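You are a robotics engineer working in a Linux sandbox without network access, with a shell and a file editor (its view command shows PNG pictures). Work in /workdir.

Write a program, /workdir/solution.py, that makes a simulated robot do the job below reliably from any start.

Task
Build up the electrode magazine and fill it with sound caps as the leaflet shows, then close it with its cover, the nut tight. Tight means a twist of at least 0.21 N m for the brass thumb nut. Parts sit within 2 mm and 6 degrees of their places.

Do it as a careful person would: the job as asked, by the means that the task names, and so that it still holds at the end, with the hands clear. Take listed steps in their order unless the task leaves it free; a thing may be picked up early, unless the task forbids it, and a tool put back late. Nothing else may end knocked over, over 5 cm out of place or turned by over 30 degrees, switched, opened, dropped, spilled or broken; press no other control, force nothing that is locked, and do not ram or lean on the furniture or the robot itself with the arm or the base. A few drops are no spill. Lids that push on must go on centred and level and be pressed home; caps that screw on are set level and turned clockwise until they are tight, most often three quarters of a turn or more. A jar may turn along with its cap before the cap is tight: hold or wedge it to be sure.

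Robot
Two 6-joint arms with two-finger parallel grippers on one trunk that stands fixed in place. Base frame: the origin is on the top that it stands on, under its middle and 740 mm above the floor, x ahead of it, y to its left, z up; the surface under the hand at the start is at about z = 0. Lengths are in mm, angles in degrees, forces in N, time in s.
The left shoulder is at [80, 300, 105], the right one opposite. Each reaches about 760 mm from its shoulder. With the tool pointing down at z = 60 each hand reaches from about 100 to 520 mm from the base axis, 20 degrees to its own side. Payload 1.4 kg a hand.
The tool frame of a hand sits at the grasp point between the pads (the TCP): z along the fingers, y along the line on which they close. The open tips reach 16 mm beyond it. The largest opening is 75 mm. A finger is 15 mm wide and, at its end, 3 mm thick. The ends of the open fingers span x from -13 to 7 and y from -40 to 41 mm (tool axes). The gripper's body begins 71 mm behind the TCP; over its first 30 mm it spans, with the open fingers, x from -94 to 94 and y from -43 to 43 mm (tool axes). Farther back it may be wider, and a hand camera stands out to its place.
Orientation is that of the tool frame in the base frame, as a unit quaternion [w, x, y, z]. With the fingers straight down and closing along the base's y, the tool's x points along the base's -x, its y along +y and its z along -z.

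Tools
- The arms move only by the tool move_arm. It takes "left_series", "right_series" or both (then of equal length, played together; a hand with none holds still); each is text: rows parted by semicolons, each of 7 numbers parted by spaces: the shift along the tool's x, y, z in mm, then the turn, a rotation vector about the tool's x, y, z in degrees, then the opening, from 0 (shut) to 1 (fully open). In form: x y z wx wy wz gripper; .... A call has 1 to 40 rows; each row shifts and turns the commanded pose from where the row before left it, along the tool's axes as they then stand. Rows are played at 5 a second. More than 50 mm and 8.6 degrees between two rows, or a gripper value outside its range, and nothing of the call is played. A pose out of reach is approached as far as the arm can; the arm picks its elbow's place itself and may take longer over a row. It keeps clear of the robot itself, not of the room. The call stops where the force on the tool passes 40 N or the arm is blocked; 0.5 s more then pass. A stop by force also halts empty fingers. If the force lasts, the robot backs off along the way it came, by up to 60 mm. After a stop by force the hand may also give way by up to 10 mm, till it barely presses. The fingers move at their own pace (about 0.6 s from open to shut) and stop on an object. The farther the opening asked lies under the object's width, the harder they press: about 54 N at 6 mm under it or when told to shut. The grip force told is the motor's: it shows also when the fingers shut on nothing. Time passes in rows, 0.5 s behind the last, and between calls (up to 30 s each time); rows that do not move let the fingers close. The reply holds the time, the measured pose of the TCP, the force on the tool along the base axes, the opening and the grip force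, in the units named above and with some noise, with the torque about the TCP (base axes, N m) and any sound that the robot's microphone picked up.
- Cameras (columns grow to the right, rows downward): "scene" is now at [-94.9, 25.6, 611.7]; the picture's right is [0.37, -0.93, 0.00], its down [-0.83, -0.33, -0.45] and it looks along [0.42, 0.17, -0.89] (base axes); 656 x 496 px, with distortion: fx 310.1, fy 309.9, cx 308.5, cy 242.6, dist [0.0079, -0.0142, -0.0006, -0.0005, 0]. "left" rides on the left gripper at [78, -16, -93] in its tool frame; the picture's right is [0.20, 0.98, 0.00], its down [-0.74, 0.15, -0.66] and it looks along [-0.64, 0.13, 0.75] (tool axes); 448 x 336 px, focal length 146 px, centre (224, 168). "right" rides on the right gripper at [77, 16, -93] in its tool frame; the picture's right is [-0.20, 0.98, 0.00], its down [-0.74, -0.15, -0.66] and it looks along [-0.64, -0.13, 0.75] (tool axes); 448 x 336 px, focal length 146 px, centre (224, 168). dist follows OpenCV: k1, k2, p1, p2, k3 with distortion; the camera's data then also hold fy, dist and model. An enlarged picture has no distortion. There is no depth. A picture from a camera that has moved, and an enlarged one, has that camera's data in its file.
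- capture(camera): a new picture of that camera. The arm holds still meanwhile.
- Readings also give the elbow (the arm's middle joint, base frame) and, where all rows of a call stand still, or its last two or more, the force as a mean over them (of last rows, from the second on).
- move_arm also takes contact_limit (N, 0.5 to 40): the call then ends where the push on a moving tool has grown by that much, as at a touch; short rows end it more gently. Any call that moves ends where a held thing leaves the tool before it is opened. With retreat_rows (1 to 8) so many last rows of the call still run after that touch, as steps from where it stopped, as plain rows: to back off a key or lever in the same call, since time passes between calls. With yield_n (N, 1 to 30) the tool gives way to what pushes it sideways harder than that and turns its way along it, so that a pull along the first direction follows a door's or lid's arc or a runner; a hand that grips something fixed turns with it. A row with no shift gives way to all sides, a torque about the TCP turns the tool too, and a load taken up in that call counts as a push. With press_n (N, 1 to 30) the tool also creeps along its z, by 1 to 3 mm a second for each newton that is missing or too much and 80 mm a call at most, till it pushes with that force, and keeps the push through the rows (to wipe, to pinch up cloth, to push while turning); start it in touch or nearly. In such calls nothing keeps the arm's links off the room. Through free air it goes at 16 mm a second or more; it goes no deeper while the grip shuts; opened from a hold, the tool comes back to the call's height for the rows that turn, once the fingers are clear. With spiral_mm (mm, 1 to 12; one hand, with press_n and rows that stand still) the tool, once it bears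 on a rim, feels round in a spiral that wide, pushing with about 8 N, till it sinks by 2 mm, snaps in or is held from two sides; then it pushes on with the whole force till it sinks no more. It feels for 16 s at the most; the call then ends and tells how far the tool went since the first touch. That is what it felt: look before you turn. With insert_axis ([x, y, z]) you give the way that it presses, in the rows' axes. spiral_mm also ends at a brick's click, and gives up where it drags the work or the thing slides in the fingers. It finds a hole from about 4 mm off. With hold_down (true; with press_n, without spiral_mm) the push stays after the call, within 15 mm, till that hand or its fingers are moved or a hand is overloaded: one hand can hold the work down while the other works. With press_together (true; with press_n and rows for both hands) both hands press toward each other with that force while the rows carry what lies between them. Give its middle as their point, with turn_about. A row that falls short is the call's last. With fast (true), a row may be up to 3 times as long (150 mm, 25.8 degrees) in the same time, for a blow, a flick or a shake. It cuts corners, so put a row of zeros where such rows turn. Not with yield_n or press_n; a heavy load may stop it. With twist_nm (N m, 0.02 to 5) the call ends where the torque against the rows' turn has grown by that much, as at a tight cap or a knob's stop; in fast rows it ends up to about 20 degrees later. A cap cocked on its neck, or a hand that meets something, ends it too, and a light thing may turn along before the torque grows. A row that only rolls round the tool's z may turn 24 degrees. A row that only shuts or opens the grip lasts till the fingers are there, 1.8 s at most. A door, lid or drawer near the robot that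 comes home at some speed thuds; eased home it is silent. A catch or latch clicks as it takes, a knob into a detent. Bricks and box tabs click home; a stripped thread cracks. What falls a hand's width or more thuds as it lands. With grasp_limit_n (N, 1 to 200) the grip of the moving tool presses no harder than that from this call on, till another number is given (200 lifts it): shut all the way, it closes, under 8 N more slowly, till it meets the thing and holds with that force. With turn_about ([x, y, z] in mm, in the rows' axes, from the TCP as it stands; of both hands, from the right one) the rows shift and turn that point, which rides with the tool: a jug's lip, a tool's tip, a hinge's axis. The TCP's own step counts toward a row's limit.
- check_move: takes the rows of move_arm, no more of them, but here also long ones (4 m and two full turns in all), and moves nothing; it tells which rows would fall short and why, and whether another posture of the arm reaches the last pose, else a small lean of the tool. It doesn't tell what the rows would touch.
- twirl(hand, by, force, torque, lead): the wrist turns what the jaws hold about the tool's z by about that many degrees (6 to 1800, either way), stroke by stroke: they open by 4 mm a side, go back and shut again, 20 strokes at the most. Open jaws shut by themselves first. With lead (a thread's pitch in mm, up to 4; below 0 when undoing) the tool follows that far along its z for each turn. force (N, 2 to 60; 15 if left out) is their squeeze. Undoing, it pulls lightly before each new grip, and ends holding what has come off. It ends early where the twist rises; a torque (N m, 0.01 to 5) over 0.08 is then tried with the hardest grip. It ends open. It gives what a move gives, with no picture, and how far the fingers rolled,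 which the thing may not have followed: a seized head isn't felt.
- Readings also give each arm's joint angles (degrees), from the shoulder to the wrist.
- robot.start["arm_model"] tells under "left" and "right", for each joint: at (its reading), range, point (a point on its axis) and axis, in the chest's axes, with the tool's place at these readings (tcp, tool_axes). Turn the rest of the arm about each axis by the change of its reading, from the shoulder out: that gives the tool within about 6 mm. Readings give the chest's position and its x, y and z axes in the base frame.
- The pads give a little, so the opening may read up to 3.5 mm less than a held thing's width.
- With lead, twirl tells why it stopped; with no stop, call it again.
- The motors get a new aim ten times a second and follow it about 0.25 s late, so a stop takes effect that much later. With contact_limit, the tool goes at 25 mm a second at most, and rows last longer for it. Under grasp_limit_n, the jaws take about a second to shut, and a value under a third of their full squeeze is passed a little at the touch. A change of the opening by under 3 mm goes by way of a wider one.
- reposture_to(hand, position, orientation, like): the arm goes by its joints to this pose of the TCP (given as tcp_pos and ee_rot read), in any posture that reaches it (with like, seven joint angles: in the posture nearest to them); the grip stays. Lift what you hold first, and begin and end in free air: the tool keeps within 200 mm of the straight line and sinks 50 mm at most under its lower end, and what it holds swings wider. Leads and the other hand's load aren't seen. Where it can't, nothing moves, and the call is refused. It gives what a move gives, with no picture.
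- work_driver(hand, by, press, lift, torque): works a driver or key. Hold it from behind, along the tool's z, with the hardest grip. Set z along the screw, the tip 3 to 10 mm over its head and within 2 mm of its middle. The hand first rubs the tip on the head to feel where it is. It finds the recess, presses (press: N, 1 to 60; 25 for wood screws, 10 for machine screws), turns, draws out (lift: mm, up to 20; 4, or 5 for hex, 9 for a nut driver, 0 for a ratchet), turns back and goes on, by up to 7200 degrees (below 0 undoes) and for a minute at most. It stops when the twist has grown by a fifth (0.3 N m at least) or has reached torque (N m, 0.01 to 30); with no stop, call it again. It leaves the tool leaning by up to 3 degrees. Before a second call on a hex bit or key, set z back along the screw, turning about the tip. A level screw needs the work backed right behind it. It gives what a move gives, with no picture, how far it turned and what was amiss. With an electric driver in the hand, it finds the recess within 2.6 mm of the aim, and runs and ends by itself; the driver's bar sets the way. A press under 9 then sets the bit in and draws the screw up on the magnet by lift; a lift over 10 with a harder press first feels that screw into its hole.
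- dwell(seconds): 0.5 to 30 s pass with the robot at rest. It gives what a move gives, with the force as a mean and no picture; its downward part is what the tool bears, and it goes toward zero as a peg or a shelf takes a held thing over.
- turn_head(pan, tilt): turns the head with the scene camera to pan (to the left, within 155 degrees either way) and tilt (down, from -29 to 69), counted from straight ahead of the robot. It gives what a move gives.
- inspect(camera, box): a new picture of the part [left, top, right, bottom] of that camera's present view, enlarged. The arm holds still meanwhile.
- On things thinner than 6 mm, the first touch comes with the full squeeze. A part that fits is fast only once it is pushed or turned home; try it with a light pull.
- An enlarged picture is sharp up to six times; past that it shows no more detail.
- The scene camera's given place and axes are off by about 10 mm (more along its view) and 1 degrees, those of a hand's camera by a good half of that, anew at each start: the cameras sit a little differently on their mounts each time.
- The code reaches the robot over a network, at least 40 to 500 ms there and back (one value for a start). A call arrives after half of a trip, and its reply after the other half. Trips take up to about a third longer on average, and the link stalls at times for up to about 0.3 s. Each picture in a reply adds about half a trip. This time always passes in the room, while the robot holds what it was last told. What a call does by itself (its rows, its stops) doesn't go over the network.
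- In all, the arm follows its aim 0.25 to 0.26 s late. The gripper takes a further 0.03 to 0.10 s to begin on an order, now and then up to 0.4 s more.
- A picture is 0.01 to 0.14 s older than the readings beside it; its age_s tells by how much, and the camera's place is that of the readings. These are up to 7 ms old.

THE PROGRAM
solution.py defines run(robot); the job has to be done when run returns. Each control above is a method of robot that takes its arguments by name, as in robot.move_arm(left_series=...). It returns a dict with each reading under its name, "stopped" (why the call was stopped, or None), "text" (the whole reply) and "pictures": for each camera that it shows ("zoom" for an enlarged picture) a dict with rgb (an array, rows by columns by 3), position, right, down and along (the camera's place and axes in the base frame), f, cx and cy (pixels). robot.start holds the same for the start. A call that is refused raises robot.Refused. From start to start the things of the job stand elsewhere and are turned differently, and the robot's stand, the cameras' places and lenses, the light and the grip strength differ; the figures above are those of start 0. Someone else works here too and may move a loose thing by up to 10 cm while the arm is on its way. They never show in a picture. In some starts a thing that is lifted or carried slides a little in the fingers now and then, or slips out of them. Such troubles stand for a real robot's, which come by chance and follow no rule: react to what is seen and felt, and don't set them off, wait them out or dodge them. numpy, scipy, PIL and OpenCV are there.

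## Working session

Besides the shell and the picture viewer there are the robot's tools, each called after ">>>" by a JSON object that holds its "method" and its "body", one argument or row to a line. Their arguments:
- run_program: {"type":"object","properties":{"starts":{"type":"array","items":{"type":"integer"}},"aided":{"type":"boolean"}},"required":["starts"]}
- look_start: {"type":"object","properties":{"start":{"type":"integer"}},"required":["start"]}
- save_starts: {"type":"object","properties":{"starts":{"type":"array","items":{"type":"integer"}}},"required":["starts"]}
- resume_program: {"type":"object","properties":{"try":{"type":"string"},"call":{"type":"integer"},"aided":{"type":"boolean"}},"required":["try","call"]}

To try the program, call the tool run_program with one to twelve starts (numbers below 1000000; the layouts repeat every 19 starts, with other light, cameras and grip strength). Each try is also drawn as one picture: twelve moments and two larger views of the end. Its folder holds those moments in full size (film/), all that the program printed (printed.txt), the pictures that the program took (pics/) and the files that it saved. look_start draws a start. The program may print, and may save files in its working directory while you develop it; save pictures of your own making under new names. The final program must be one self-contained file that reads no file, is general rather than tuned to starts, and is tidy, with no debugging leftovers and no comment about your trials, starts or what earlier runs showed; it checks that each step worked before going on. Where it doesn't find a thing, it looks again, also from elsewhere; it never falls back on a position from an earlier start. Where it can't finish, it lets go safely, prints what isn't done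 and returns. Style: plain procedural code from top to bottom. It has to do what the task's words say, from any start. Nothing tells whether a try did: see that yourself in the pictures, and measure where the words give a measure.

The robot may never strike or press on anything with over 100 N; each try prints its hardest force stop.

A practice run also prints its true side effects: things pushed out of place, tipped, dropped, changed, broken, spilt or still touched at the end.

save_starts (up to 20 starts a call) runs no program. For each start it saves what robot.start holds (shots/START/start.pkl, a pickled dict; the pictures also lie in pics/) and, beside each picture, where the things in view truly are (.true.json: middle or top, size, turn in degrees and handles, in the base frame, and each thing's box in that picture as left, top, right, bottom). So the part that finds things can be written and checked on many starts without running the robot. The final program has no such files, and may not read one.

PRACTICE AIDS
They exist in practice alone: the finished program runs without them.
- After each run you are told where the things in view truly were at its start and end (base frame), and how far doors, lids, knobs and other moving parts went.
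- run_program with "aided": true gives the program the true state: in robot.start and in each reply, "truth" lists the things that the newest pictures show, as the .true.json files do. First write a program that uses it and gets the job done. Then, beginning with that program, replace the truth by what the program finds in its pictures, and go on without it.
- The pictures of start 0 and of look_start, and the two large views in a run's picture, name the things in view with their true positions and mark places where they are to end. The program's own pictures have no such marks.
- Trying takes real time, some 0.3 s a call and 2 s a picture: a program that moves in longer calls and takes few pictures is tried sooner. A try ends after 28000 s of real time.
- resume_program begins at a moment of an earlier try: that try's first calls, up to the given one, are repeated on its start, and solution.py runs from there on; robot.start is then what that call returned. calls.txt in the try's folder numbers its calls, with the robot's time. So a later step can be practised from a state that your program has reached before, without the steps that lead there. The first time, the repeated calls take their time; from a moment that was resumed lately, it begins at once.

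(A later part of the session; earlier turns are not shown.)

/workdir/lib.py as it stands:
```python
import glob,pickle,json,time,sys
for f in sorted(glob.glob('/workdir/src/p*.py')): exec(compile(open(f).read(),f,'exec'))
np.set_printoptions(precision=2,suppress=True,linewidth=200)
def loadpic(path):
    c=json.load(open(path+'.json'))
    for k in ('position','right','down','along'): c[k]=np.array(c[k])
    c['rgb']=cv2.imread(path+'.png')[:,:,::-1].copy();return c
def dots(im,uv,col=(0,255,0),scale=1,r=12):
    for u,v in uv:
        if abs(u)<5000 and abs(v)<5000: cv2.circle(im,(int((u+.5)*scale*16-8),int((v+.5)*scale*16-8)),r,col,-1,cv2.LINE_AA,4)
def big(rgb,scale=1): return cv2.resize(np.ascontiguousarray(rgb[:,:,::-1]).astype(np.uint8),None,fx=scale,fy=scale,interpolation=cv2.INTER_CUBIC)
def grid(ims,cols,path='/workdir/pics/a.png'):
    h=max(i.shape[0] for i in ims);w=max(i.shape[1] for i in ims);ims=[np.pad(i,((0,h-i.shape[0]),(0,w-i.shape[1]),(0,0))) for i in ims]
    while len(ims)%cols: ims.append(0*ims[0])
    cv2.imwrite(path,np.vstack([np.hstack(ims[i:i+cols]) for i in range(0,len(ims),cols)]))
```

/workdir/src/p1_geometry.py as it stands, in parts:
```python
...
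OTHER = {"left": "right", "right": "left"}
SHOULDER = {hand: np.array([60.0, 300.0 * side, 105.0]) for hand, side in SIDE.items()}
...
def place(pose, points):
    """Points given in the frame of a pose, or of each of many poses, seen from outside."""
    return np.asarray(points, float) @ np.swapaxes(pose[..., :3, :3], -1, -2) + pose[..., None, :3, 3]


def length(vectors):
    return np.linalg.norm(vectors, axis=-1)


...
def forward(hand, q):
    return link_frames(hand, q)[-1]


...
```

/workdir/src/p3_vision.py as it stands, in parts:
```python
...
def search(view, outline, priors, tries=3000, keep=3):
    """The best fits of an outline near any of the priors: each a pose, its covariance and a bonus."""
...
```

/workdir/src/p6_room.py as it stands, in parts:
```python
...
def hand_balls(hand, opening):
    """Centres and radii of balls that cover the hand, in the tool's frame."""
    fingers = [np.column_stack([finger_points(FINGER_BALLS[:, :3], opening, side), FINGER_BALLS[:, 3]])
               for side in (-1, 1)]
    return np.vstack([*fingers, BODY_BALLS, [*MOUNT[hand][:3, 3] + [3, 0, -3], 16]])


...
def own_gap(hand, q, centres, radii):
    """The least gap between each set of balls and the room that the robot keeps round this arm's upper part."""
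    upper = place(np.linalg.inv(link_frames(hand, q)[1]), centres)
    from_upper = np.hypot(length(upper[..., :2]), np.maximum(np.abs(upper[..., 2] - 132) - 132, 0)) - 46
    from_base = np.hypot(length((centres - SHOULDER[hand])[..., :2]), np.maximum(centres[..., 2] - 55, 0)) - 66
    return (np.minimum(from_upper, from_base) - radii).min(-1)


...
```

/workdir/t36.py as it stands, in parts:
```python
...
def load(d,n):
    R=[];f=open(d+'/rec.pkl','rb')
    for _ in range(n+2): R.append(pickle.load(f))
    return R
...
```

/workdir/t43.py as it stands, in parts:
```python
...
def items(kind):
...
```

>>> {"method": "run_program", "body": {
  "starts": [9,10,29,0,2,4,6],
  "aided": true
}}

```text
start 9: the program ran to its end; ended at 141 s after 114 calls; force stops 0; side effects: none; picture: runs/028_start9/film.png
truly, at the start (base frame, mm): black cap carrier middle [536.0, 278.0, 13.0], turned -123.0 degrees; red end stop middle [136.0, 178.0, 11.0], turned -98.0 degrees; domed copper cap middle [183.0, 195.0, 11.0], turned -169.0 degrees; domed copper cap middle [544.0, 113.0, 11.0], turned -130.0 degrees; pointed silver cap middle [167.0, -98.0, 16.0], turned -172.0 degrees; domed copper cap middle [464.0, -43.0, 11.0], turned -155.0 degrees; pointed silver cap middle [123.0, -141.0, 12.0], turned -96.0 degrees; pointed silver cap middle [99.0, 131.0, 12.0], turned 58.0 degrees; domed copper cap middle [392.0, -63.0, 11.0], turned -90.0 degrees; domed copper cap middle [219.0, 237.0, 11.0], turned -39.0 degrees; pointed silver cap middle [339.0, -126.0, 12.0], turned 20.0 degrees; domed copper cap middle [260.0, 91.0, 8.0], turned -32.0 degrees; clear magazine cover middle [754.0, 378.0, 8.0], turned -136.0 degrees; brass thumb nut middle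 [418.0, 21.0, 9.0], turned 126.0 degrees; hand brush middle [297.0, -524.0, 39.0], turned -57.0 degrees; blue cap tray middle [212.0, -35.0, 5.0], turned -135.0 degrees
truly, at the end (base frame, mm): black cap carrier middle [536.0, 278.0, 13.0], turned -123.0 degrees; red end stop middle [136.0, 178.0, 11.0], turned -98.0 degrees; domed copper cap middle [183.0, 195.0, 11.0], turned -169.0 degrees; domed copper cap middle [544.0, 113.0, 11.0], turned -130.0 degrees; pointed silver cap middle [167.0, -98.0, 16.0], turned -172.0 degrees; domed copper cap middle [464.0, -43.0, 11.0], turned -155.0 degrees; pointed silver cap middle [123.0, -141.0, 12.0], turned -96.0 degrees; pointed silver cap middle [99.0, 131.0, 12.0], turned 58.0 degrees; domed copper cap middle [392.0, -63.0, 11.0], turned -90.0 degrees; domed copper cap middle [219.0, 237.0, 11.0], turned -39.0 degrees; pointed silver cap middle [339.0, -126.0, 12.0], turned 20.0 degrees; domed copper cap middle [260.0, 91.0, 8.0], turned -32.0 degrees; clear magazine cover middle [747.0, 377.0, 8.0], turned -136.0 degrees; brass thumb nut middle [418.0, 21.0, 9.0], turned 126.0 degrees

start 10: the program ran to its end; ended at 126 s after 83 calls; force stops 0; side effects: none; picture: runs/028_start10/film.png
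truly, at the start (base frame, mm): black cap carrier middle [357.0, 370.0, 13.0], turned 37.0 degrees; red end stop middle [378.0, 5.0, 11.0], turned 167.0 degrees; domed copper cap middle [72.0, -151.0, 11.0], turned -85.0 degrees; domed copper cap middle [438.0, 43.0, 11.0], turned 116.0 degrees; pointed silver cap middle [232.0, 259.0, 12.0], turned -140.0 degrees; domed copper cap middle [204.0, -129.0, 15.0], turned 172.0 degrees; pointed silver cap middle [296.0, 277.0, 12.0], turned 94.0 degrees; pointed silver cap middle [332.0, 27.0, 12.0], turned 15.0 degrees; domed copper cap middle [554.0, 99.0, 11.0], turned -92.0 degrees; domed copper cap middle [401.0, -120.0, 11.0], turned -8.0 degrees; pointed silver cap middle [192.0, 42.0, 16.0], turned 130.0 degrees; domed copper cap middle [484.0, 71.0, 11.0], turned -91.0 degrees; clear magazine cover middle [745.0, 452.0, 8.0], turned 20.0 degrees; brass thumb nut middle [495.0, 234.0, 9.0], turned -174.0 degrees; hand brush middle [297.0, -524.0, 39.0], turned -57.0 degrees; burnt welding cap middle [280.0, -2.0, 14.0], turned -135.0 degrees
truly, at the end (base frame, mm): black cap carrier middle [357.0, 370.0, 13.0], turned 37.0 degrees; red end stop middle [378.0, 5.0, 11.0], turned 167.0 degrees; domed copper cap middle [72.0, -151.0, 11.0], turned -85.0 degrees; domed copper cap middle [438.0, 43.0, 11.0], turned 116.0 degrees; pointed silver cap middle [232.0, 259.0, 12.0], turned -140.0 degrees; domed copper cap middle [204.0, -129.0, 15.0], turned 172.0 degrees; pointed silver cap middle [296.0, 277.0, 12.0], turned 94.0 degrees; pointed silver cap middle [332.0, 27.0, 12.0], turned 15.0 degrees; domed copper cap middle [554.0, 99.0, 11.0], turned -92.0 degrees; domed copper cap middle [401.0, -120.0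, 11.0], turned -8.0 degrees; pointed silver cap middle [192.0, 42.0, 16.0], turned 130.0 degrees; domed copper cap middle [484.0, 71.0, 11.0], turned -91.0 degrees; clear magazine cover middle [752.0, 454.0, 8.0], turned 20.0 degrees; brass thumb nut middle [495.0, 234.0, 9.0], turned -174.0 degrees

start 29: the program ran to its end; ended at 130 s after 87 calls; force stops 0; side effects: none; picture: runs/028_start29/film.png
truly, at the start (base frame, mm): black cap carrier middle [357.0, 370.0, 13.0], turned 37.0 degrees; red end stop middle [378.0, 5.0, 11.0], turned 167.0 degrees; domed copper cap middle [72.0, -151.0, 11.0], turned -85.0 degrees; domed copper cap middle [438.0, 43.0, 11.0], turned 116.0 degrees; pointed silver cap middle [232.0, 259.0, 12.0], turned -140.0 degrees; domed copper cap middle [204.0, -129.0, 15.0], turned 172.0 degrees; pointed silver cap middle [296.0, 277.0, 12.0], turned 94.0 degrees; pointed silver cap middle [332.0, 27.0, 12.0], turned 15.0 degrees; domed copper cap middle [554.0, 99.0, 11.0], turned -92.0 degrees; domed copper cap middle [401.0, -120.0, 11.0], turned -8.0 degrees; pointed silver cap middle [192.0, 42.0, 16.0], turned 130.0 degrees; domed copper cap middle [484.0, 71.0, 11.0], turned -91.0 degrees; clear magazine cover middle [745.0, 452.0, 8.0], turned 20.0 degrees; brass thumb nut middle [495.0, 234.0, 9.0], turned -174.0 degrees; burnt welding cap middle [280.0, -2.0, 14.0], turned -135.0 degrees; blue cap tray middle [212.0, -35.0, 5.0], turned -135.0 degrees
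truly, at the end (base frame, mm): black cap carrier middle [357.0, 370.0, 13.0], turned 37.0 degrees; red end stop middle [378.0, 5.0, 11.0], turned 167.0 degrees; domed copper cap middle [72.0, -151.0, 11.0], turned -85.0 degrees; domed copper cap middle [438.0, 43.0, 11.0], turned 116.0 degrees; pointed silver cap middle [232.0, 259.0, 12.0], turned -140.0 degrees; domed copper cap middle [204.0, -129.0, 15.0], turned 172.0 degrees; pointed silver cap middle [296.0, 277.0, 12.0], turned 94.0 degrees; pointed silver cap middle [332.0, 27.0, 12.0], turned 15.0 degrees; domed copper cap middle [554.0, 99.0, 11.0], turned -92.0 degrees; domed copper cap middle [401.0, -120.0, 11.0], turned -8.0 degrees; pointed silver cap middle [192.0, 42.0, 16.0], turned 130.0 degrees; domed copper cap middle [484.0, 71.0, 11.0], turned -91.0 degrees; clear magazine cover middle [691.0, 520.0, 8.0], turned 23.0 degrees; brass thumb nut middle [495.0, 234.0, 9.0], turned -174.0 degrees

start 0: the program ran to its end; ended at 93 s after 390 calls; force stops 0; side effects: none; picture: runs/028_start0/film.png
truly, at the start (base frame, mm): black cap carrier middle [268.0, 371.0, 13.0], turned 29.0 degrees; red end stop middle [271.0, 10.0, 11.0], turned -103.0 degrees; domed copper cap middle [287.0, -188.0, 11.0], turned 123.0 degrees; domed copper cap middle [107.0, 170.0, 11.0], turned -62.0 degrees; pointed silver cap middle [177.0, -177.0, 16.0], turned -168.0 degrees; domed copper cap middle [408.0, -144.0, 11.0], turned 32.0 degrees; pointed silver cap middle [417.0, -4.0, 12.0], turned -117.0 degrees; pointed silver cap middle [363.0, 258.0, 12.0], turned -144.0 degrees; domed copper cap middle [429.0, -94.0, 11.0], turned 9.0 degrees; domed copper cap middle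 [173.0, -89.0, 15.0], turned -11.0 degrees; pointed silver cap middle [494.0, 117.0, 12.0], turned -76.0 degrees; domed copper cap middle [166.0, 108.0, 11.0], turned -133.0 degrees; clear magazine cover middle [456.0, 516.0, 8.0], turned 175.0 degrees; brass thumb nut middle [579.0, 62.0, 9.0], turned -82.0 degrees; leaflet middle [601.0, -249.0, 133.0], turned -149.0 degrees; burnt welding cap middle [245.0, -37.0, 14.0], turned -135.0 degrees
truly, at the end (base frame, mm): black cap carrier middle [268.0, 371.0, 13.0], turned 29.0 degrees; red end stop middle [271.0, 10.0, 11.0], turned -103.0 degrees; domed copper cap middle [287.0, -188.0, 11.0], turned 123.0 degrees; domed copper cap middle [107.0, 170.0, 11.0], turned -62.0 degrees; pointed silver cap middle [177.0, -177.0, 16.0], turned -168.0 degrees; domed copper cap middle [408.0, -144.0, 11.0], turned 32.0 degrees; pointed silver cap middle [417.0, -4.0, 12.0], turned -117.0 degrees; pointed silver cap middle [363.0, 258.0, 12.0], turned -144.0 degrees; domed copper cap middle [429.0, -94.0, 11.0], turned 9.0 degrees; domed copper cap middle [173.0, -89.0, 15.0], turned -11.0 degrees; pointed silver cap middle [494.0, 117.0, 12.0], turned -76.0 degrees; domed copper cap middle [166.0, 108.0, 11.0], turned -133.0 degrees; clear magazine cover middle [456.0, 516.0, 8.0], turned 175.0 degrees; brass thumb nut middle [579.0, 62.0, 9.0], turned -82.0 degrees

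start 2: the program ran to its end; ended at 99 s after 390 calls; force stops 0; side effects: none; picture: runs/028_start2/film.png
truly, at the start (base frame, mm): black cap carrier middle [179.0, -5.0, 13.0], turned 3.0 degrees; red end stop middle [161.0, -404.0, 11.0], turned 19.0 degrees; domed copper cap middle [470.0, -399.0, 11.0], turned 119.0 degrees; domed copper cap middle [472.0, -356.0, 11.0], turned 43.0 degrees; pointed silver cap middle [198.0, -126.0, 12.0], turned 23.0 degrees; domed copper cap middle [391.0, -492.0, 15.0], turned -163.0 degrees; pointed silver cap middle [385.0, -629.0, 12.0], turned -157.0 degrees; pointed silver cap middle [460.0, -573.0, 12.0], turned 136.0 degrees; domed copper cap middle [510.0, -457.0, 11.0], turned -29.0 degrees; domed copper cap middle [281.0, -647.0, 11.0], turned 76.0 degrees; pointed silver cap middle [449.0, -206.0, 12.0], turned 125.0 degrees; domed copper cap middle [334.0, -460.0, 15.0], turned 141.0 degrees; clear magazine cover middle [269.0, 183.0, 8.0], turned 169.0 degrees; brass thumb nut middle [393.0, -93.0, 9.0], turned -34.0 degrees; burnt welding cap middle [301.0, -499.0, 14.0], turned -90.0 degrees; blue cap tray middle [325.0, -475.0, 5.0], turned -90.0 degrees
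truly, at the end (base frame, mm): black cap carrier middle [179.0, -5.0, 13.0], turned 3.0 degrees; red end stop middle [161.0, -404.0, 11.0], turned 19.0 degrees; domed copper cap middle [470.0, -399.0, 11.0], turned 119.0 degrees; domed copper cap middle [472.0, -356.0, 11.0], turned 43.0 degrees; pointed silver cap middle [198.0, -126.0, 12.0], turned 23.0 degrees; domed copper cap middle [391.0, -492.0, 15.0], turned -163.0 degrees; pointed silver cap middle [385.0, -629.0, 12.0], turned -157.0 degrees; pointed silver cap middle [460.0, -573.0, 12.0], turned 136.0 degrees; domed copper cap middle [510.0, -457.0, 11.0], turned -29.0 degrees; domed copper cap middle [281.0, -647.0, 11.0], turned 76.0 degrees; pointed silver cap middle [449.0, -206.0, 12.0], turned 125.0 degrees; domed copper cap middle [334.0, -460.0, 15.0], turned 141.0 degrees; clear magazine cover middle [269.0, 183.0, 8.0], turned 169.0 degrees; brass thumb nut middle [393.0, -93.0, 9.0], turned -34.0 degrees

start 4: the program ran to its end; ended at 225 s after 390 calls; force stops 0; side effects: none; picture: runs/028_start4/film.png
truly, at the start (base frame, mm): black cap carrier middle [154.0, -177.0, 13.0], turned -53.0 degrees; red end stop middle [543.0, -406.0, 15.0], turned 6.0 degrees; domed copper cap middle [768.0, -151.0, 11.0], turned -89.0 degrees; domed copper cap middle [512.0, -109.0, 11.0], turned -30.0 degrees; pointed silver cap middle [652.0, -79.0, 12.0], turned 70.0 degrees; domed copper cap middle [546.0, -301.0, 15.0], turned -41.0 degrees; pointed silver cap middle [680.0, -453.0, 12.0], turned -17.0 degrees; pointed silver cap middle [527.0, -483.0, 12.0], turned 65.0 degrees; domed copper cap middle [235.0, -273.0, 11.0], turned -167.0 degrees; domed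 copper cap middle [277.0, -210.0, 11.0], turned 57.0 degrees; pointed silver cap middle [280.0, -264.0, 12.0], turned 85.0 degrees; domed copper cap middle [325.0, -322.0, 11.0], turned 98.0 degrees; clear magazine cover middle [271.0, 182.0, 8.0], turned 140.0 degrees; brass thumb nut middle [547.0, -29.0, 9.0], turned 165.0 degrees; vacuum flask middle [375.0, 530.0, 127.0], turned -45.0 degrees; leaflet middle [654.0, 219.0, 133.0], turned -45.0 degrees
truly, at the end (base frame, mm): black cap carrier middle [154.0, -177.0, 13.0], turned -53.0 degrees; red end stop middle [543.0, -406.0, 15.0], turned 6.0 degrees; domed copper cap middle [768.0, -151.0, 11.0], turned -89.0 degrees; domed copper cap middle [512.0, -109.0, 11.0], turned -30.0 degrees; pointed silver cap middle [652.0, -79.0, 12.0], turned 70.0 degrees; domed copper cap middle [546.0, -301.0, 15.0], turned -41.0 degrees; pointed silver cap middle [680.0, -453.0, 12.0], turned -17.0 degrees; pointed silver cap middle [527.0, -483.0, 12.0], turned 65.0 degrees; domed copper cap middle [235.0, -273.0, 11.0], turned -167.0 degrees; domed copper cap middle [277.0, -210.0, 11.0], turned 57.0 degrees; pointed silver cap middle [280.0, -264.0, 12.0], turned 85.0 degrees; domed copper cap middle [325.0, -322.0, 11.0], turned 98.0 degrees; clear magazine cover middle [271.0, 182.0, 8.0], turned 140.0 degrees; brass thumb nut middle [547.0, -29.0, 9.0], turned 165.0 degrees

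start 6: the program ran to its end; ended at 89 s after 390 calls; force stops 0; side effects: none; picture: runs/028_start6/film.png
truly, at the start (base frame, mm): black cap carrier middle [154.0, -169.0, 13.0], turned -7.0 degrees; red end stop middle [684.0, -238.0, 11.0], turned -23.0 degrees; domed copper cap middle [614.0, -107.0, 11.0], turned 96.0 degrees; domed copper cap middle [315.0, -336.0, 11.0], turned 150.0 degrees; pointed silver cap middle [484.0, -88.0, 12.0], turned 84.0 degrees; domed copper cap middle [425.0, -421.0, 11.0], turned -10.0 degrees; pointed silver cap middle [384.0, -304.0, 12.0], turned 6.0 degrees; pointed silver cap middle [538.0, -323.0, 16.0], turned 126.0 degrees; domed copper cap middle [650.0, -161.0, 11.0], turned 110.0 degrees; domed copper cap middle [511.0, -383.0, 15.0], turned -25.0 degrees; pointed silver cap middle [668.0, -346.0, 16.0], turned 16.0 degrees; domed copper cap middle [473.0, -40.0, 11.0], turned -106.0 degrees; clear magazine cover middle [142.0, 145.0, 8.0], turned -107.0 degrees; brass thumb nut middle [564.0, -66.0, 9.0], turned 159.0 degrees; burnt welding cap middle [532.0, -250.0, 14.0], turned -45.0 degrees; blue cap tray middle [566.0, -318.0, 5.0], turned -45.0 degrees
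truly, at the end (base frame, mm): black cap carrier middle [154.0, -169.0, 13.0], turned -7.0 degrees; red end stop middle [684.0, -238.0, 11.0], turned -23.0 degrees; domed copper cap middle [614.0, -107.0, 11.0], turned 96.0 degrees; domed copper cap middle [315.0, -336.0, 11.0], turned 150.0 degrees; pointed silver cap middle [484.0, -88.0, 12.0], turned 84.0 degrees; domed copper cap middle [425.0, -421.0, 11.0], turned -10.0 degrees; pointed silver cap middle [384.0, -304.0, 12.0], turned 6.0 degrees; pointed silver cap middle [538.0, -323.0, 16.0], turned 126.0 degrees; domed copper cap middle [650.0, -161.0, 11.0], turned 110.0 degrees; domed copper cap middle [511.0, -383.0, 15.0], turned -25.0 degrees; pointed silver cap middle [668.0, -346.0, 16.0], turned 16.0 degrees; domed copper cap middle [473.0, -40.0, 11.0], turned -106.0 degrees; clear magazine cover middle [142.0, 145.0, 8.0], turned -107.0 degrees; brass thumb nut middle [564.0, -66.0, 9.0], turned 159.0 degrees
```

```bash
cd /workdir; for s in 9 10 29; do grep -A40 "calibrate ->" runs/028_start$s/log.txt | tail -n +2 | sed 's/ \+/ /g' | cut -c1-170; echo; done
```

```text
 87 104.5 look_at_part -> sup 0.50 surp 2.98 n 150 [ 0.8 2.7 3.7 0.1 -0.6 0. ] cover [752.6 381.6 8. ] lean 0.00 true [754.0, 378.0, 8.0] tilt 0
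 88 106.6 move_tool -> True [20 8] miss [-0.2 -0.6 4.1] F [1.4, -0.2, 2.6]
 88 106.6 NOTE depth 24
 90 108.6 d 0 [704.3 375.2 3.9] None true [757.0, 378.0, 8.0] tilt 0
 92 111.0 d 20 [692.4 374.1 5.1] None true [755.0, 378.0, 8.0] tilt 0
 94 113.4 d 40 [674.7 372.2 1.2] None true [754.0, 378.0, 8.0] tilt 0
 96 115.8 d 60 [657.3 370.1 1.4] None true [754.0, 378.0, 8.0] tilt 0
 97 118.1 move_tool -> True [10 45] miss [ 0.8 -0.6 0.2] F [11.6, 2.6, 0.6]
 98 118.1 look_at_part -> sup 0.59 surp 7.74 n 143 [50.5 4.3 1.4 0. -0.3 -0. ] cover [752.3 380. 7.7] lean 0.00 true [754.0, 378.0, 8.0] tilt 0
 102 120.9 look_at_part -> sup 0.49 surp 0.13 n 150 [ 0.2 0.5 -0.2 -0.1 0. 0. ] cover [752.6 380.7 7.7] lean 0.00 true [754.0, 378.0, 8.0] tilt 0
 103 123.0 move_tool -> True [20 8] miss [0.3 0.7 5.1] F [-6.4, -1.3, 0.6]
 103 123.0 NOTE depth 12
 105 124.9 d 0 [704.2 375.7 4.8] None true [755.0, 378.0, 8.0] tilt 0
 107 127.1 d 20 [689.2 373.9 5.4] None true [749.0, 377.0, 8.0] tilt 0
 109 129.5 d 40 [667.4 371. 1.5] None true [747.0, 377.0, 8.0] tilt 0
 111 131.5 d 60 [649.4 369.2 1.5] None true [747.0, 377.0, 8.0] tilt 0
 112 133.7 move_tool -> True [10 45] miss [-0.8 -0.4 -1.1] F [9.7, 2.1, -0.5]
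 113 133.7 look_at_part -> sup 0.58 surp 6.31 n 144 [43.5 3.3 1.6 -0.1 -0.3 -0. ] cover [745.3 378.4 7.6] lean 0.10 true [747.0, 377.0, 8.0] tilt 0
 114 141.4 END 202.63

 56 81.7 look_at_part -> sup 0.49 surp 1.98 n 150 [ 2.1 2.6 4.4 0.2 -0.5 -0. ] cover [748.6 455.4 8. ] lean 0.00 true [745.0, 452.0, 8.0] tilt 0
 57 84.3 move_tool -> True [20 8] miss [ 2. 0.3 12.6] F [-4.6, -1.2, 1.8]
 57 84.3 NOTE depth 36
 59 86.9 d 0 [700.6 443.7 3.8] None true [747.0, 452.0, 8.0] tilt 0
 61 89.8 d 20 [694.5 443.3 7.8] None true [747.0, 452.0, 8.0] tilt 0
 63 93.0 d 40 [673.2 437.8 0.1] None true [747.0, 452.0, 8.0] tilt 0
 65 96.0 d 60 [659. 435.6 -0.4] None true [747.0, 452.0, 8.0] tilt 0
 66 98.7 move_tool -> True [10 45] miss [ 4.9 -0.9 4. ] F [10.5, 2.5, -0.7]
 67 98.7 look_at_part -> sup 0.59 surp 8.27 n 142 [49.1 9.4 0.1 -0. -0.2 0. ] cover [748. 453.9 7.7] lean 0.00 true [747.0, 452.0, 8.0] tilt 0
 71 102.3 look_at_part -> none cover [748. 453.9 7.7] lean 0.00 true [747.0, 452.0, 8.0] tilt 0
 72 105.1 move_tool -> True [20 8] miss [ 1.4 -0.4 12.5] F [-0.4, -0.9, 2.0]
 72 105.1 NOTE depth 18
 74 107.3 d 0 [700.5 443. 4. ] None true [752.0, 454.0, 8.0] tilt 0
 76 109.9 d 20 [686.1 440.5 4.1] None true [753.0, 454.0, 8.0] tilt 0
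 78 112.4 d 40 [669.9 436.1 0.5] None true [752.0, 454.0, 8.0] tilt 0
 80 114.9 d 60 [650.5 433.3 0.6] None true [752.0, 454.0, 8.0] tilt 0
 81 117.7 move_tool -> True [10 45] miss [5. 0.6 1.9] F [9.3, 1.6, -1.0]
 82 117.7 look_at_part -> sup 0.57 surp 9.10 n 142 [55.2 12.5 0. -0. -0.2 0. ] cover [753.7 455.4 7.6] lean 0.10 true [752.0, 454.0, 8.0] tilt 0
 83 125.8 END 168.01

 60 88.8 look_at_part -> none cover [750.7 442.1 8. ] lean 0.00 true [691.0, 520.0, 8.0] tilt 0
 61 91.2 move_tool -> True [20 8] miss [-0.2 -1.7 4.2] F [-10.2, -1.8, -0.3]
 61 91.2 NOTE depth 24
 63 93.5 d 0 [699.5 431.2 1.2] None true [691.0, 520.0, 8.0] tilt 0
 65 96.1 d 20 [696.4 430.2 2.5] None true [691.0, 520.0, 8.0] tilt 0
 67 98.9 d 40 [674.1 426.7 0.7] None true [691.0, 520.0, 8.0] tilt 0
 69 101.7 d 60 [652.2 421.4 0.4] None true [691.0, 520.0, 8.0] tilt 0
 70 104.5 move_tool -> True [10 45] miss [ 1.5 1.1 -0. ] F [10.3, 2.0, -0.2]
 71 104.5 look_at_part -> none cover [701.7 432.1 8. ] lean 0.00 true [691.0, 520.0, 8.0] tilt 0
 75 107.9 look_at_part -> none cover [701.7 432.1 8. ] lean 0.00 true [691.0, 520.0, 8.0] tilt 0
 76 110.4 move_tool -> True [20 8] miss [-0.3 0.7 5.2] F [-8.0, -1.4, 0.8]
 76 110.4 NOTE depth 12
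 78 112.4 d 0 [650. 420.8 0.9] None true [691.0, 520.0, 8.0] tilt 0
 80 114.6 d 20 [638.2 419.3 1. ] None true [691.0, 520.0, 8.0] tilt 0
 82 116.9 d 40 [619.9 414.4 0.8] None true [691.0, 520.0, 8.0] tilt 0
 84 119.3 d 60 [599.4 411.5 0.7] None true [691.0, 520.0, 8.0] tilt 0
 85 121.9 move_tool -> True [10 45] miss [ 4.4 -0.4 2.2] F [6.7, 2.5, -0.7]
 86 121.9 look_at_part -> none cover [652.7 422. 8. ] lean 0.00 true [691.0, 520.0, 8.0] tilt 0
 87 130.0 END 165.73
```

```bash
cd /workdir; cat > t53.py <<'E'
exec(open('/workdir/lib.py').read())
import re,collections
S=[];why=collections.Counter()
for f in glob.glob('/workdir/runs/028_start*/guard.pkl'):
    for hand,case,opening,path,text,oq in pickle.load(open(f,'rb')):
        m=re.search(r'\(row (\d+): ([^;]*);',text)
        first=int(m.group(1)) if m else None
        why[(case,m.group(2) if m else text[:40], None if not m else first>9)]+=1
        S.append(dict(hand=hand,case=case,opening=opening,path=path,first=first,why=m.group(2) if m else '',text=text,oq=oq))
if __name__=='__main__':
    for k,v in sorted(why.items(),key=str): print(k,v)
    print(S[0]['text']);print(S[1]['text'])
    for case in ('own','mast','other'):
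        G=[]
        for s in S:
            if s['case']==case and s['first'] and s['first']>10 and 'body' in s['why']:
                q=s['path'][s['first']-2:s['first']].mean(0)[None];b=hand_balls(s['hand'],s['opening']);c=place(forward(s['hand'],q),b[:,:3])
                if case=='own': G.append(own_gap(s['hand'],q,c,b[:,3])[0])
                elif case=='mast': G.append((np.hypot(np.maximum(np.abs(c[0,:,0]+22.5)-22.5,0),c[0,:,1])-44-b[:,3]).min())
                else: G.append((length((c[0]-SHOULDER[OTHER[s['hand']]])[:,:2])-52-b[:,3]).min())
        print(case,len(G),np.percentile(G,[1,5,25,50,75,95,99]))
E
python3 t53.py
```

```text
(np.str_('mast'), "the arm would meet the robot's body", False) 167
(np.str_('mast'), "the arm would meet the robot's body", True) 207
(np.str_('mast'), 'every row is in reach', None) 23
(np.str_('other'), "the arm would meet the robot's body", False) 72
(np.str_('other'), "the arm would meet the robot's body", True) 59
(np.str_('other'), 'every row is in reach', None) 23
(np.str_('own'), "the arm would meet the robot's body", False) 185
(np.str_('own'), "the arm would meet the robot's body", True) 713
(np.str_('own'), 'every row is in reach', None) 71
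left hand would fall short: row 19, 20, 21, 22, 23, 24, 25, 26, 27, 28, 29, 30, 31, 32, 33, 34, 35, 36, 37, 38, 39 (row 19: the arm would meet the robot's body; short by 5.0 mm and 0.0 degrees; no clear posture reaches the last pose from here)
left hand would fall short: row 22, 23, 24, 25, 26, 27, 28, 29, 30, 31, 32, 33, 34, 35, 36, 37, 38, 39 (row 22: the arm would meet the robot's body; short by 3.0 mm and 0.0 degrees; no clear posture reaches the last pose from here)
own 705 [-17.09 -10.46   0.81   8.68  21.99  39.5   47.14]
mast 206 [-42.42 -38.33 -23.57 -14.05  -5.91   8.07  15.25]
other 59 [-24.36 -17.94   9.31  25.95  40.75  50.82  85.67]
```

```bash
cd /workdir; ls; wc -l src/*; cat build.sh; cat src/p1_geometry.py src/p2_shapes.py
```

```text
__pycache__
build.sh
cal1.pkl
cal3.pkl
d18.log
d2.log
dev
dump.py
dumps
ed.py
ev.py
held_025_start0.pkl
held_025_start11.pkl
housing.pkl
hviews.pkl
hviews2.pkl
items.pkl
lg.sh
lib.py
mkstate.py
nutviews.pkl
pics
play.py
plot.py
prep.pkl
replay.py
runs
scenefix.pkl
selfcol.pkl
sheet.py
shots
show.py
solution.py
src
src_bak_s5
src_bak_s6
src_bak_s7
start0
state.py
t1.py
t10.py
t11.py
t12.py
t13.py
t14.py
t15.py
t16.py
t17.py
t18.py
t19.py
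t2.py
t20.py
t21.py
t22.py
t23.py
t24.py
t25.py
t26.py
t27.py
t28.py
t29.py
t3.py
t30.py
t31.py
t32.py
t33.py
t34.py
t35.py
t36.py
t37.py
t38.py
t39.py
t4.py
t40.py
t41.py
t42.py
t43.py
t5.py
t50.py
t51.py
t52.py
t53.py
t6.py
t7.py
t8.py
t9.py
tab.py
  146 src/p1_geometry.py
  135 src/p2_shapes.py
  149 src/p3_vision.py
  182 src/p4_filter.py
  176 src/p5_motion.py
  104 src/p6_room.py
  301 src/p7_survey.py
  194 src/p8_plan.py
  279 src/p9_handle.py
  108 src/pa_nut.py
  103 src/pz_run.py
 1877 total
#!/bin/bash
cd /workdir; cat src/p*.py "$@" > solution.py; python3 -m py_compile solution.py; date
"""Build up, fill and close the electrode magazine.

The arms' readings are some millimetres and degrees off, so every part and every seat is measured
with the hand cameras: outline models are fitted to the edges in enlarged pictures, and a Kalman
filter learns the errors of the arms and cameras from those fits. Lengths are in mm, angles in
radians, poses are 4 x 4 matrices, and a part's frame lies in its foot with z along its axis.
"""
from types import SimpleNamespace

import cv2
import numpy as np
from scipy import ndimage
from scipy.spatial.transform import Rotation

DEG = np.pi / 180
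UP = np.array([0.0, 0.0, 1.0])

# ---------------------------------------------------------------------------------------------
# Poses and arm kinematics
# ---------------------------------------------------------------------------------------------

SIDE = {"left": 1.0, "right": -1.0}
OTHER = {"left": "right", "right": "left"}
SHOULDER = {hand: np.array([60.0, 300.0 * side, 105.0]) for hand, side in SIDE.items()}
LINKS = np.array([[0, 0, 0], [20, 0, 0], [0, 0, 264], [-60, 0, 245], [0, 0, 74], [0, 0, 35.3]])
JOINT_AXES = (2, 1, 1, 1, 0, 2)
FLANGE_TO_TCP = np.array([44.0, 0.0, 131.0])
JOINT_RANGE = DEG * np.array([[-147, -87, 3, -87, -87, -117], [147, 117, 174, 87, 87, 117]])
LINK_MASSES = ((1, (0, 0, 132), 1.47), (2, (-50, 0, 120), 0.98), (3, (-20, 0, 60), 0.47),
               (4, (0, 0, 30), 0.4), (5, (0, 0, 50), 0.7))


def shift(x=0.0, y=0.0, z=0.0):
    pose = np.eye(4)
    pose[:3, 3] = x, y, z
    return pose


def turn(axis, angle):
    """Pose, or array of poses, turned about the x (0), y (1) or z (2) axis."""
    pose = np.zeros(np.shape(angle) + (4, 4))
    i, j = (axis + 1) % 3, (axis + 2) % 3
    pose[..., axis, axis] = pose[..., 3, 3] = 1
    pose[..., i, i] = pose[..., j, j] = np.cos(angle)
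    pose[..., j, i] = np.sin(angle)
    pose[..., i, j] = -pose[..., j, i]
    return pose


def nudge(step):
    """Pose, or array of poses, from a shift followed by a rotation vector."""
    step = np.asarray(step, float)
    pose = np.zeros(step.shape[:-1] + (4, 4))
    pose[..., :3, :3] = Rotation.from_rotvec(step[..., 3:]).as_matrix()
    pose[..., :3, 3] = step[..., :3]
    pose[..., 3, 3] = 1
    return pose


def step_between(start, end):
    """The step for which start @ nudge(step) is end."""
    pose = np.linalg.inv(start) @ end
    return np.concatenate([pose[..., :3, 3], Rotation.from_matrix(pose[..., :3, :3]).as_rotvec()], -1)


def place(pose, points):
    """Points given in the frame of a pose, or of each of many poses, seen from outside."""
    return np.asarray(points, float) @ np.swapaxes(pose[..., :3, :3], -1, -2) + pose[..., None, :3, 3]


def length(vectors):
    return np.linalg.norm(vectors, axis=-1)


def heading(vector):
    return np.arctan2(vector[..., 1], vector[..., 0])


def lean(pose):
    return np.arccos(np.clip(pose[..., 2, 2], -1, 1))


def link_frames(hand, q):
    """The frames of the six joints and of the tool, for one or many sets of joint angles."""
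    pose, frames = shift(*SHOULDER[hand]), []
    for index, axis in enumerate(JOINT_AXES):
        pose = pose @ shift(*LINKS[index]) @ turn(axis, q[..., index])
        frames.append(pose)
    return frames + [pose @ shift(*FLANGE_TO_TCP)]


def forward(hand, q):
    return link_frames(hand, q)[-1]


def inverse(hand, pose):
    """Joint angles for one or many tool poses; NaN where the arm is too short."""
    wrist = pose[..., :3, 3] - pose[..., :3, :3] @ (FLANGE_TO_TCP + LINKS[5]) - SHOULDER[hand]
    swing = heading(wrist)
    rest = turn(2, -swing) @ pose
    pitch = np.arctan2(rest[..., 0, 2], rest[..., 2, 2]) % (2 * np.pi)
    out = length(wrist[..., :2]) - LINKS[1, 0] - LINKS[4, 2] * np.sin(pitch)
    high = wrist[..., 2] - LINKS[4, 2] * np.cos(pitch)
    upper, fore = LINKS[2, 2], length(LINKS[3])
    cosine = (out ** 2 + high ** 2 - upper ** 2 - fore ** 2) / (2 * upper * fore)
    bend = np.arccos(np.where(np.abs(cosine) < 1, cosine, np.nan))
    shoulder = np.arctan2(out, high) - np.arctan2(fore * np.sin(bend), upper + fore * np.cos(bend))
    elbow = bend + np.arctan2(-LINKS[3, 0], LINKS[3, 2])
    return np.stack([swing, shoulder, elbow, pitch - shoulder - elbow,
                     -np.arcsin(np.clip(rest[..., 1, 2], -1, 1)),
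                     np.arctan2(rest[..., 1, 0], rest[..., 1, 1])], -1)


def joint_room(q):
    """How far the joints are from their stops and from a straight elbow; below 0 is out of reach."""
    room = np.minimum(q - JOINT_RANGE[0], JOINT_RANGE[1] - q)
    room[..., 2] = np.minimum(room[..., 2], q[..., 2] - 22 * DEG)
    return np.nan_to_num(room.min(-1), nan=-1.0)


def gravity_torques(hand, q, masses=LINK_MASSES):
    frames = link_frames(hand, q)
    torques = np.zeros(6)
    for link, centre, mass in masses:
        weight_at = place(frames[link], [centre])[0]
        for joint in range(link + 1):
            arm, axis = weight_at - frames[joint][:3, 3], frames[joint][:3, JOINT_AXES[joint]]
            torques[joint] += 9.81e-3 * mass * (arm[0] * axis[1] - arm[1] * axis[0])
    return torques


def tool_turn(yaw, tilt, roll=0.0):
    """Fingers down, swung out by tilt toward the heading yaw, then rolled about their own line."""
    return turn(2, yaw) @ turn(1, np.pi - np.asarray(tilt)) @ turn(2, roll)


def read_joints(reply, hand):
    """Joint angles of a reply, sharpened by the more finely told place of the tool."""
    q = DEG * np.array(reply[hand + "_joint angles"])[[0, 1, 3, 4, 5, 6]] - [0, 0, 0, 0, np.pi / 2, 0]
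    q[[0, 4, 5]] *= -SIDE[hand]
    frames = link_frames(hand, q)
    tcp = frames[-1][:3, 3]
    levers = np.array([np.cross(frame[:3, axis], tcp - frame[:3, 3])
                       for frame, axis in zip(frames, JOINT_AXES)]).T
    miss = np.array(reply[hand + "_tcp_pos"]) - tcp
    return q + levers.T @ np.linalg.solve(levers @ levers.T + 80 ** 2 * np.eye(3), miss)


# ---------------------------------------------------------------------------------------------
# The parts and their outlines. An outline is an array of rows: a point, the direction of the
# edge there, and +1 or -1 if the picture is brighter to its left or right (0 if either may be).
# ---------------------------------------------------------------------------------------------

DOME = [(1.4 + 6.6 * np.cos(angle), 15.4 + 6.6 * np.sin(angle)) for angle in DEG * np.arange(0, 90, 14)]
PROFILES = {
    "copper": [(7.4, 0), (8, 0.6)] + DOME,
    "silver": [(7.4, 0), (8, 0.6), (8, 16), (2.6, 23)],
    "red": [(7.4, 0), (8, 0.6), (8, 12), (9.5, 13), (9.5, 21), (8.5, 22)],
    "burnt": [(8, 0), (8, 14), (9, 15), (9, 19)],
    "nut": [(8.5, 0), (9, 0.5), (9, 6), (15.3, 6), (15.8, 6.5), (15.8, 17.5), (15.3, 18)],
}
RING_KINDS = ("red", "copper", "copper", "silver", "copper", "silver", "silver", "copper", "copper",
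              "silver", "copper")
RING_ANGLES = np.arange(11) * 2 * np.pi / 11
RING_CENTRES = np.stack([58 * np.cos(RING_ANGLES), 58 * np.sin(RING_ANGLES), np.full(11, 8.0)], 1)
PLATE_CORNERS = np.array([[-88.0, -95, 0], [88, -95, 0], [88, 95, 0], [-88, 95, 0]])
LABEL = np.array([[78.15, -55.25, 8], [87.3, -55.25, 8], [87.3, 55.25, 8], [78.15, 55.25, 8]])
DISH_FLOOR, DISH_RIM, SPINDLE_TOP = 24.0, 30.5, 76.5
SPINDLE = [(6, DISH_FLOOR), (6, 62), (4, 65), (4, 75.5), (3.2, SPINDLE_TOP)]
PIN = [(3.8, DISH_FLOOR), (3.8, 34), (2.85, 35.4)]


def circle(radius, centre, count, bright=0):
    """Level circle; bright is +1 if its inside is the brighter side."""
    angles = (np.arange(count) + 0.5) * 2 * np.pi / count
    out = np.stack([np.cos(angles), np.sin(angles), np.zeros(count)], 1)
    return np.column_stack([centre + radius * out, np.cross(UP, out), np.full(count, bright)])


def segment(start, end, count, bright=0):
    start, end = np.asarray(start, float), np.asarray(end, float)
    points = start + (np.arange(count)[:, None] + 0.5) / count * (end - start)
    return np.column_stack([points, np.tile([*(end - start) / length(end - start), bright], (count, 1))])


def turned_outline(profile, eye, centre=(0.0, 0.0, 0.0), spacing=1.2):
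    """Silhouette of a turned body, given by (radius, height) pairs, as seen from eye."""
    eye = eye - centre
    corners = np.array([(0, profile[0][1]), *profile, (0, profile[-1][1])], float)
    slopes = np.diff(corners, axis=0)
    offsets = slopes[:, 1] * corners[:-1, 0] + slopes[:, 0] * (eye[2] - corners[:-1, 1])
    rows = []
    for index, (radius, height) in enumerate(corners[1:-1]):
        rim = circle(radius, height * UP, max(12, int(2 * np.pi * radius / spacing)))
        facing = np.outer(rim[:, :2] @ eye[:2] / radius, slopes[index:index + 2, 1]) > offsets[index:index + 2]
        if slopes[index, 0] * slopes[index + 1, 1] > slopes[index, 1] * slopes[index + 1, 0]:
            rows.append(rim[facing[:, 0] != facing[:, 1]])
    for low, high, slope, offset in zip(corners, corners[1:], slopes, offsets):
        span = slope[1] * length(eye[:2])
        if abs(offset) < span and length(slope) > 1.6:
            for angle in heading(eye) + np.arccos(offset / span) * np.array([-1, 1]):
                ends = [(r * np.cos(angle), r * np.sin(angle), z) for r, z in (low, high)]
                rows.append(segment(*ends, max(1, int(length(slope) / spacing))))
    rows = np.vstack(rows)
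    for radius, height in profile:
        rows = rows[~behind_disc(rows, eye, radius - 0.3, height)]
    rows[:, :3] += centre
    return rows


def behind_disc(rows, eye, radius, height, centre=(0.0, 0.0)):
    """Which points a level disc hides from eye."""
    share = (height - rows[:, 2]) / (eye[2] - rows[:, 2] + 1e-9)
    crossing = rows[:, :2] + share[:, None] * (eye[:2] - rows[:, :2])
    return (share > 1e-6) & (share < 1) & (length(crossing - centre) < radius)


def behind_post(rows, eye, radius, bottom, top, centre=(0.0, 0.0)):
    return np.any([behind_disc(rows, eye, radius, height, centre) for height in np.linspace(bottom, top, 6)], 0)


def housing_outline(eye, empty=True):
    rows = [circle(7, np.array([u, v, 8.8]), 14, 1) for u in (-73.25, 73.25) for v in (-80.25, 80.25)]
    core = PLATE_CORNERS - 1.3 * np.sign(PLATE_CORNERS)
    for start, end in zip(core, np.roll(core, -1, 0)):
        side = (start + end) / 2
        lift = UP * (1.3 if (eye - side) @ side > 0 else 6.2)
        bulge = np.cross(eye - side - lift, end - start)
        lift = lift + 1.3 * bulge / length(bulge) * np.sign(bulge @ side)
        rows.append(segment(start + lift, end + lift, 26, -1)[1:-1])
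    rows += [segment(LABEL[i], LABEL[(i + 1) % 4], count, 1) for i, count in enumerate((3, 12, 3, 12))]
    rows = np.vstack(rows)
    rim = circle(77, DISH_RIM * UP, 70, 1)
    rows = [rows[~behind_post(rows, eye, 77.5, 9, DISH_RIM)], rim[rim[:, :2] @ eye[:2] < 77 ** 2]]
    if empty:
        rows += [turned_outline(SPINDLE, eye, spacing=3), turned_outline(PIN, eye, np.array([32.1, 0, 0]), 2)]
    return np.vstack(rows)


def carrier_outline(eye):
    rings = np.vstack([circle(radius, centre, 14, bright) for centre in RING_CENTRES
                       for radius, bright in ((12.8, 1), (9.7, -1))])
    return rings[~behind_post(rings, eye, 19, 9, 25)]


def cover_outline(eye):
    rim = np.vstack([circle(74, 0, 90), circle(74, 3 * UP, 90)])
    rim = rim[(rim[:, :2] @ eye[:2] > 74 ** 2) == (rim[:, 2] == 0)]
    return np.vstack([rim[~behind_post(rim, eye, 17, 3, 16)], circle(6.5, 16 * UP, 30, -1), circle(15.6, 16 * UP, 30)])


def outline_of(kind, eye):
    if kind not in PROFILES:
        return {"housing": housing_outline, "carrier": carrier_outline, "cover": cover_outline}[kind](eye)
    rows = [turned_outline(PROFILES[kind], eye)]
    if eye[2] < -0.2 * length(eye):
        base = circle(7.7, 0, 40)
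        rows.append(base[base[:, :2] @ eye[:2] > 0.3 * 7.7 * length(eye[:2])])
    if kind == "nut":
        rows.append(circle(4.2, 18 * UP, 16, -1))
    if kind == "silver" and eye[2] > 0.6 * length(eye):
        rows.append(circle(2.6, 23 * UP, 28))
    return np.vstack(rows)


def finger_points(points, opening, side):
    """Points of one finger, given with y counted from its pad, in the tool's frame."""
    return (np.array(points, float) + [0, opening / 2, 0]) * [1, side, 1]


def open_fingers_outline(opening):
    chain = [(-46.7, 2.2, -30), (-16.2, 0, 2.4), (-3.7, 0, 16), (7, 0, 16), (7, 2.9, 16), (6.8, 7.7, -11),
             (6.7, 22, -45)]
    return np.vstack([segment(*finger_points(chain[i:i + 2], opening, side), count)
                      for side in (-1, 1) for i, count in enumerate((6, 8, 5, 4, 14, 8))])


FINGER_HULLS = (
    [(7, 0, 16), (7, 3, 16), (-4, 0, 16), (-4, 3, 16), (7, 0, -11), (7, 8, -11), (-29, 0, -11), (-29, 8, -11)],
    [(7, 0, -11), (7, 8, -11), (-29, 0, -11), (-29, 8, -11), (7, 2, -60), (7, 28, -60), (-88, 2, -60), (-88, 28, -60)])
BODY_HULL = [(x, y, z) for x in (-94, 2) for y in (-58, 58) for z in (-62, -110)]
```

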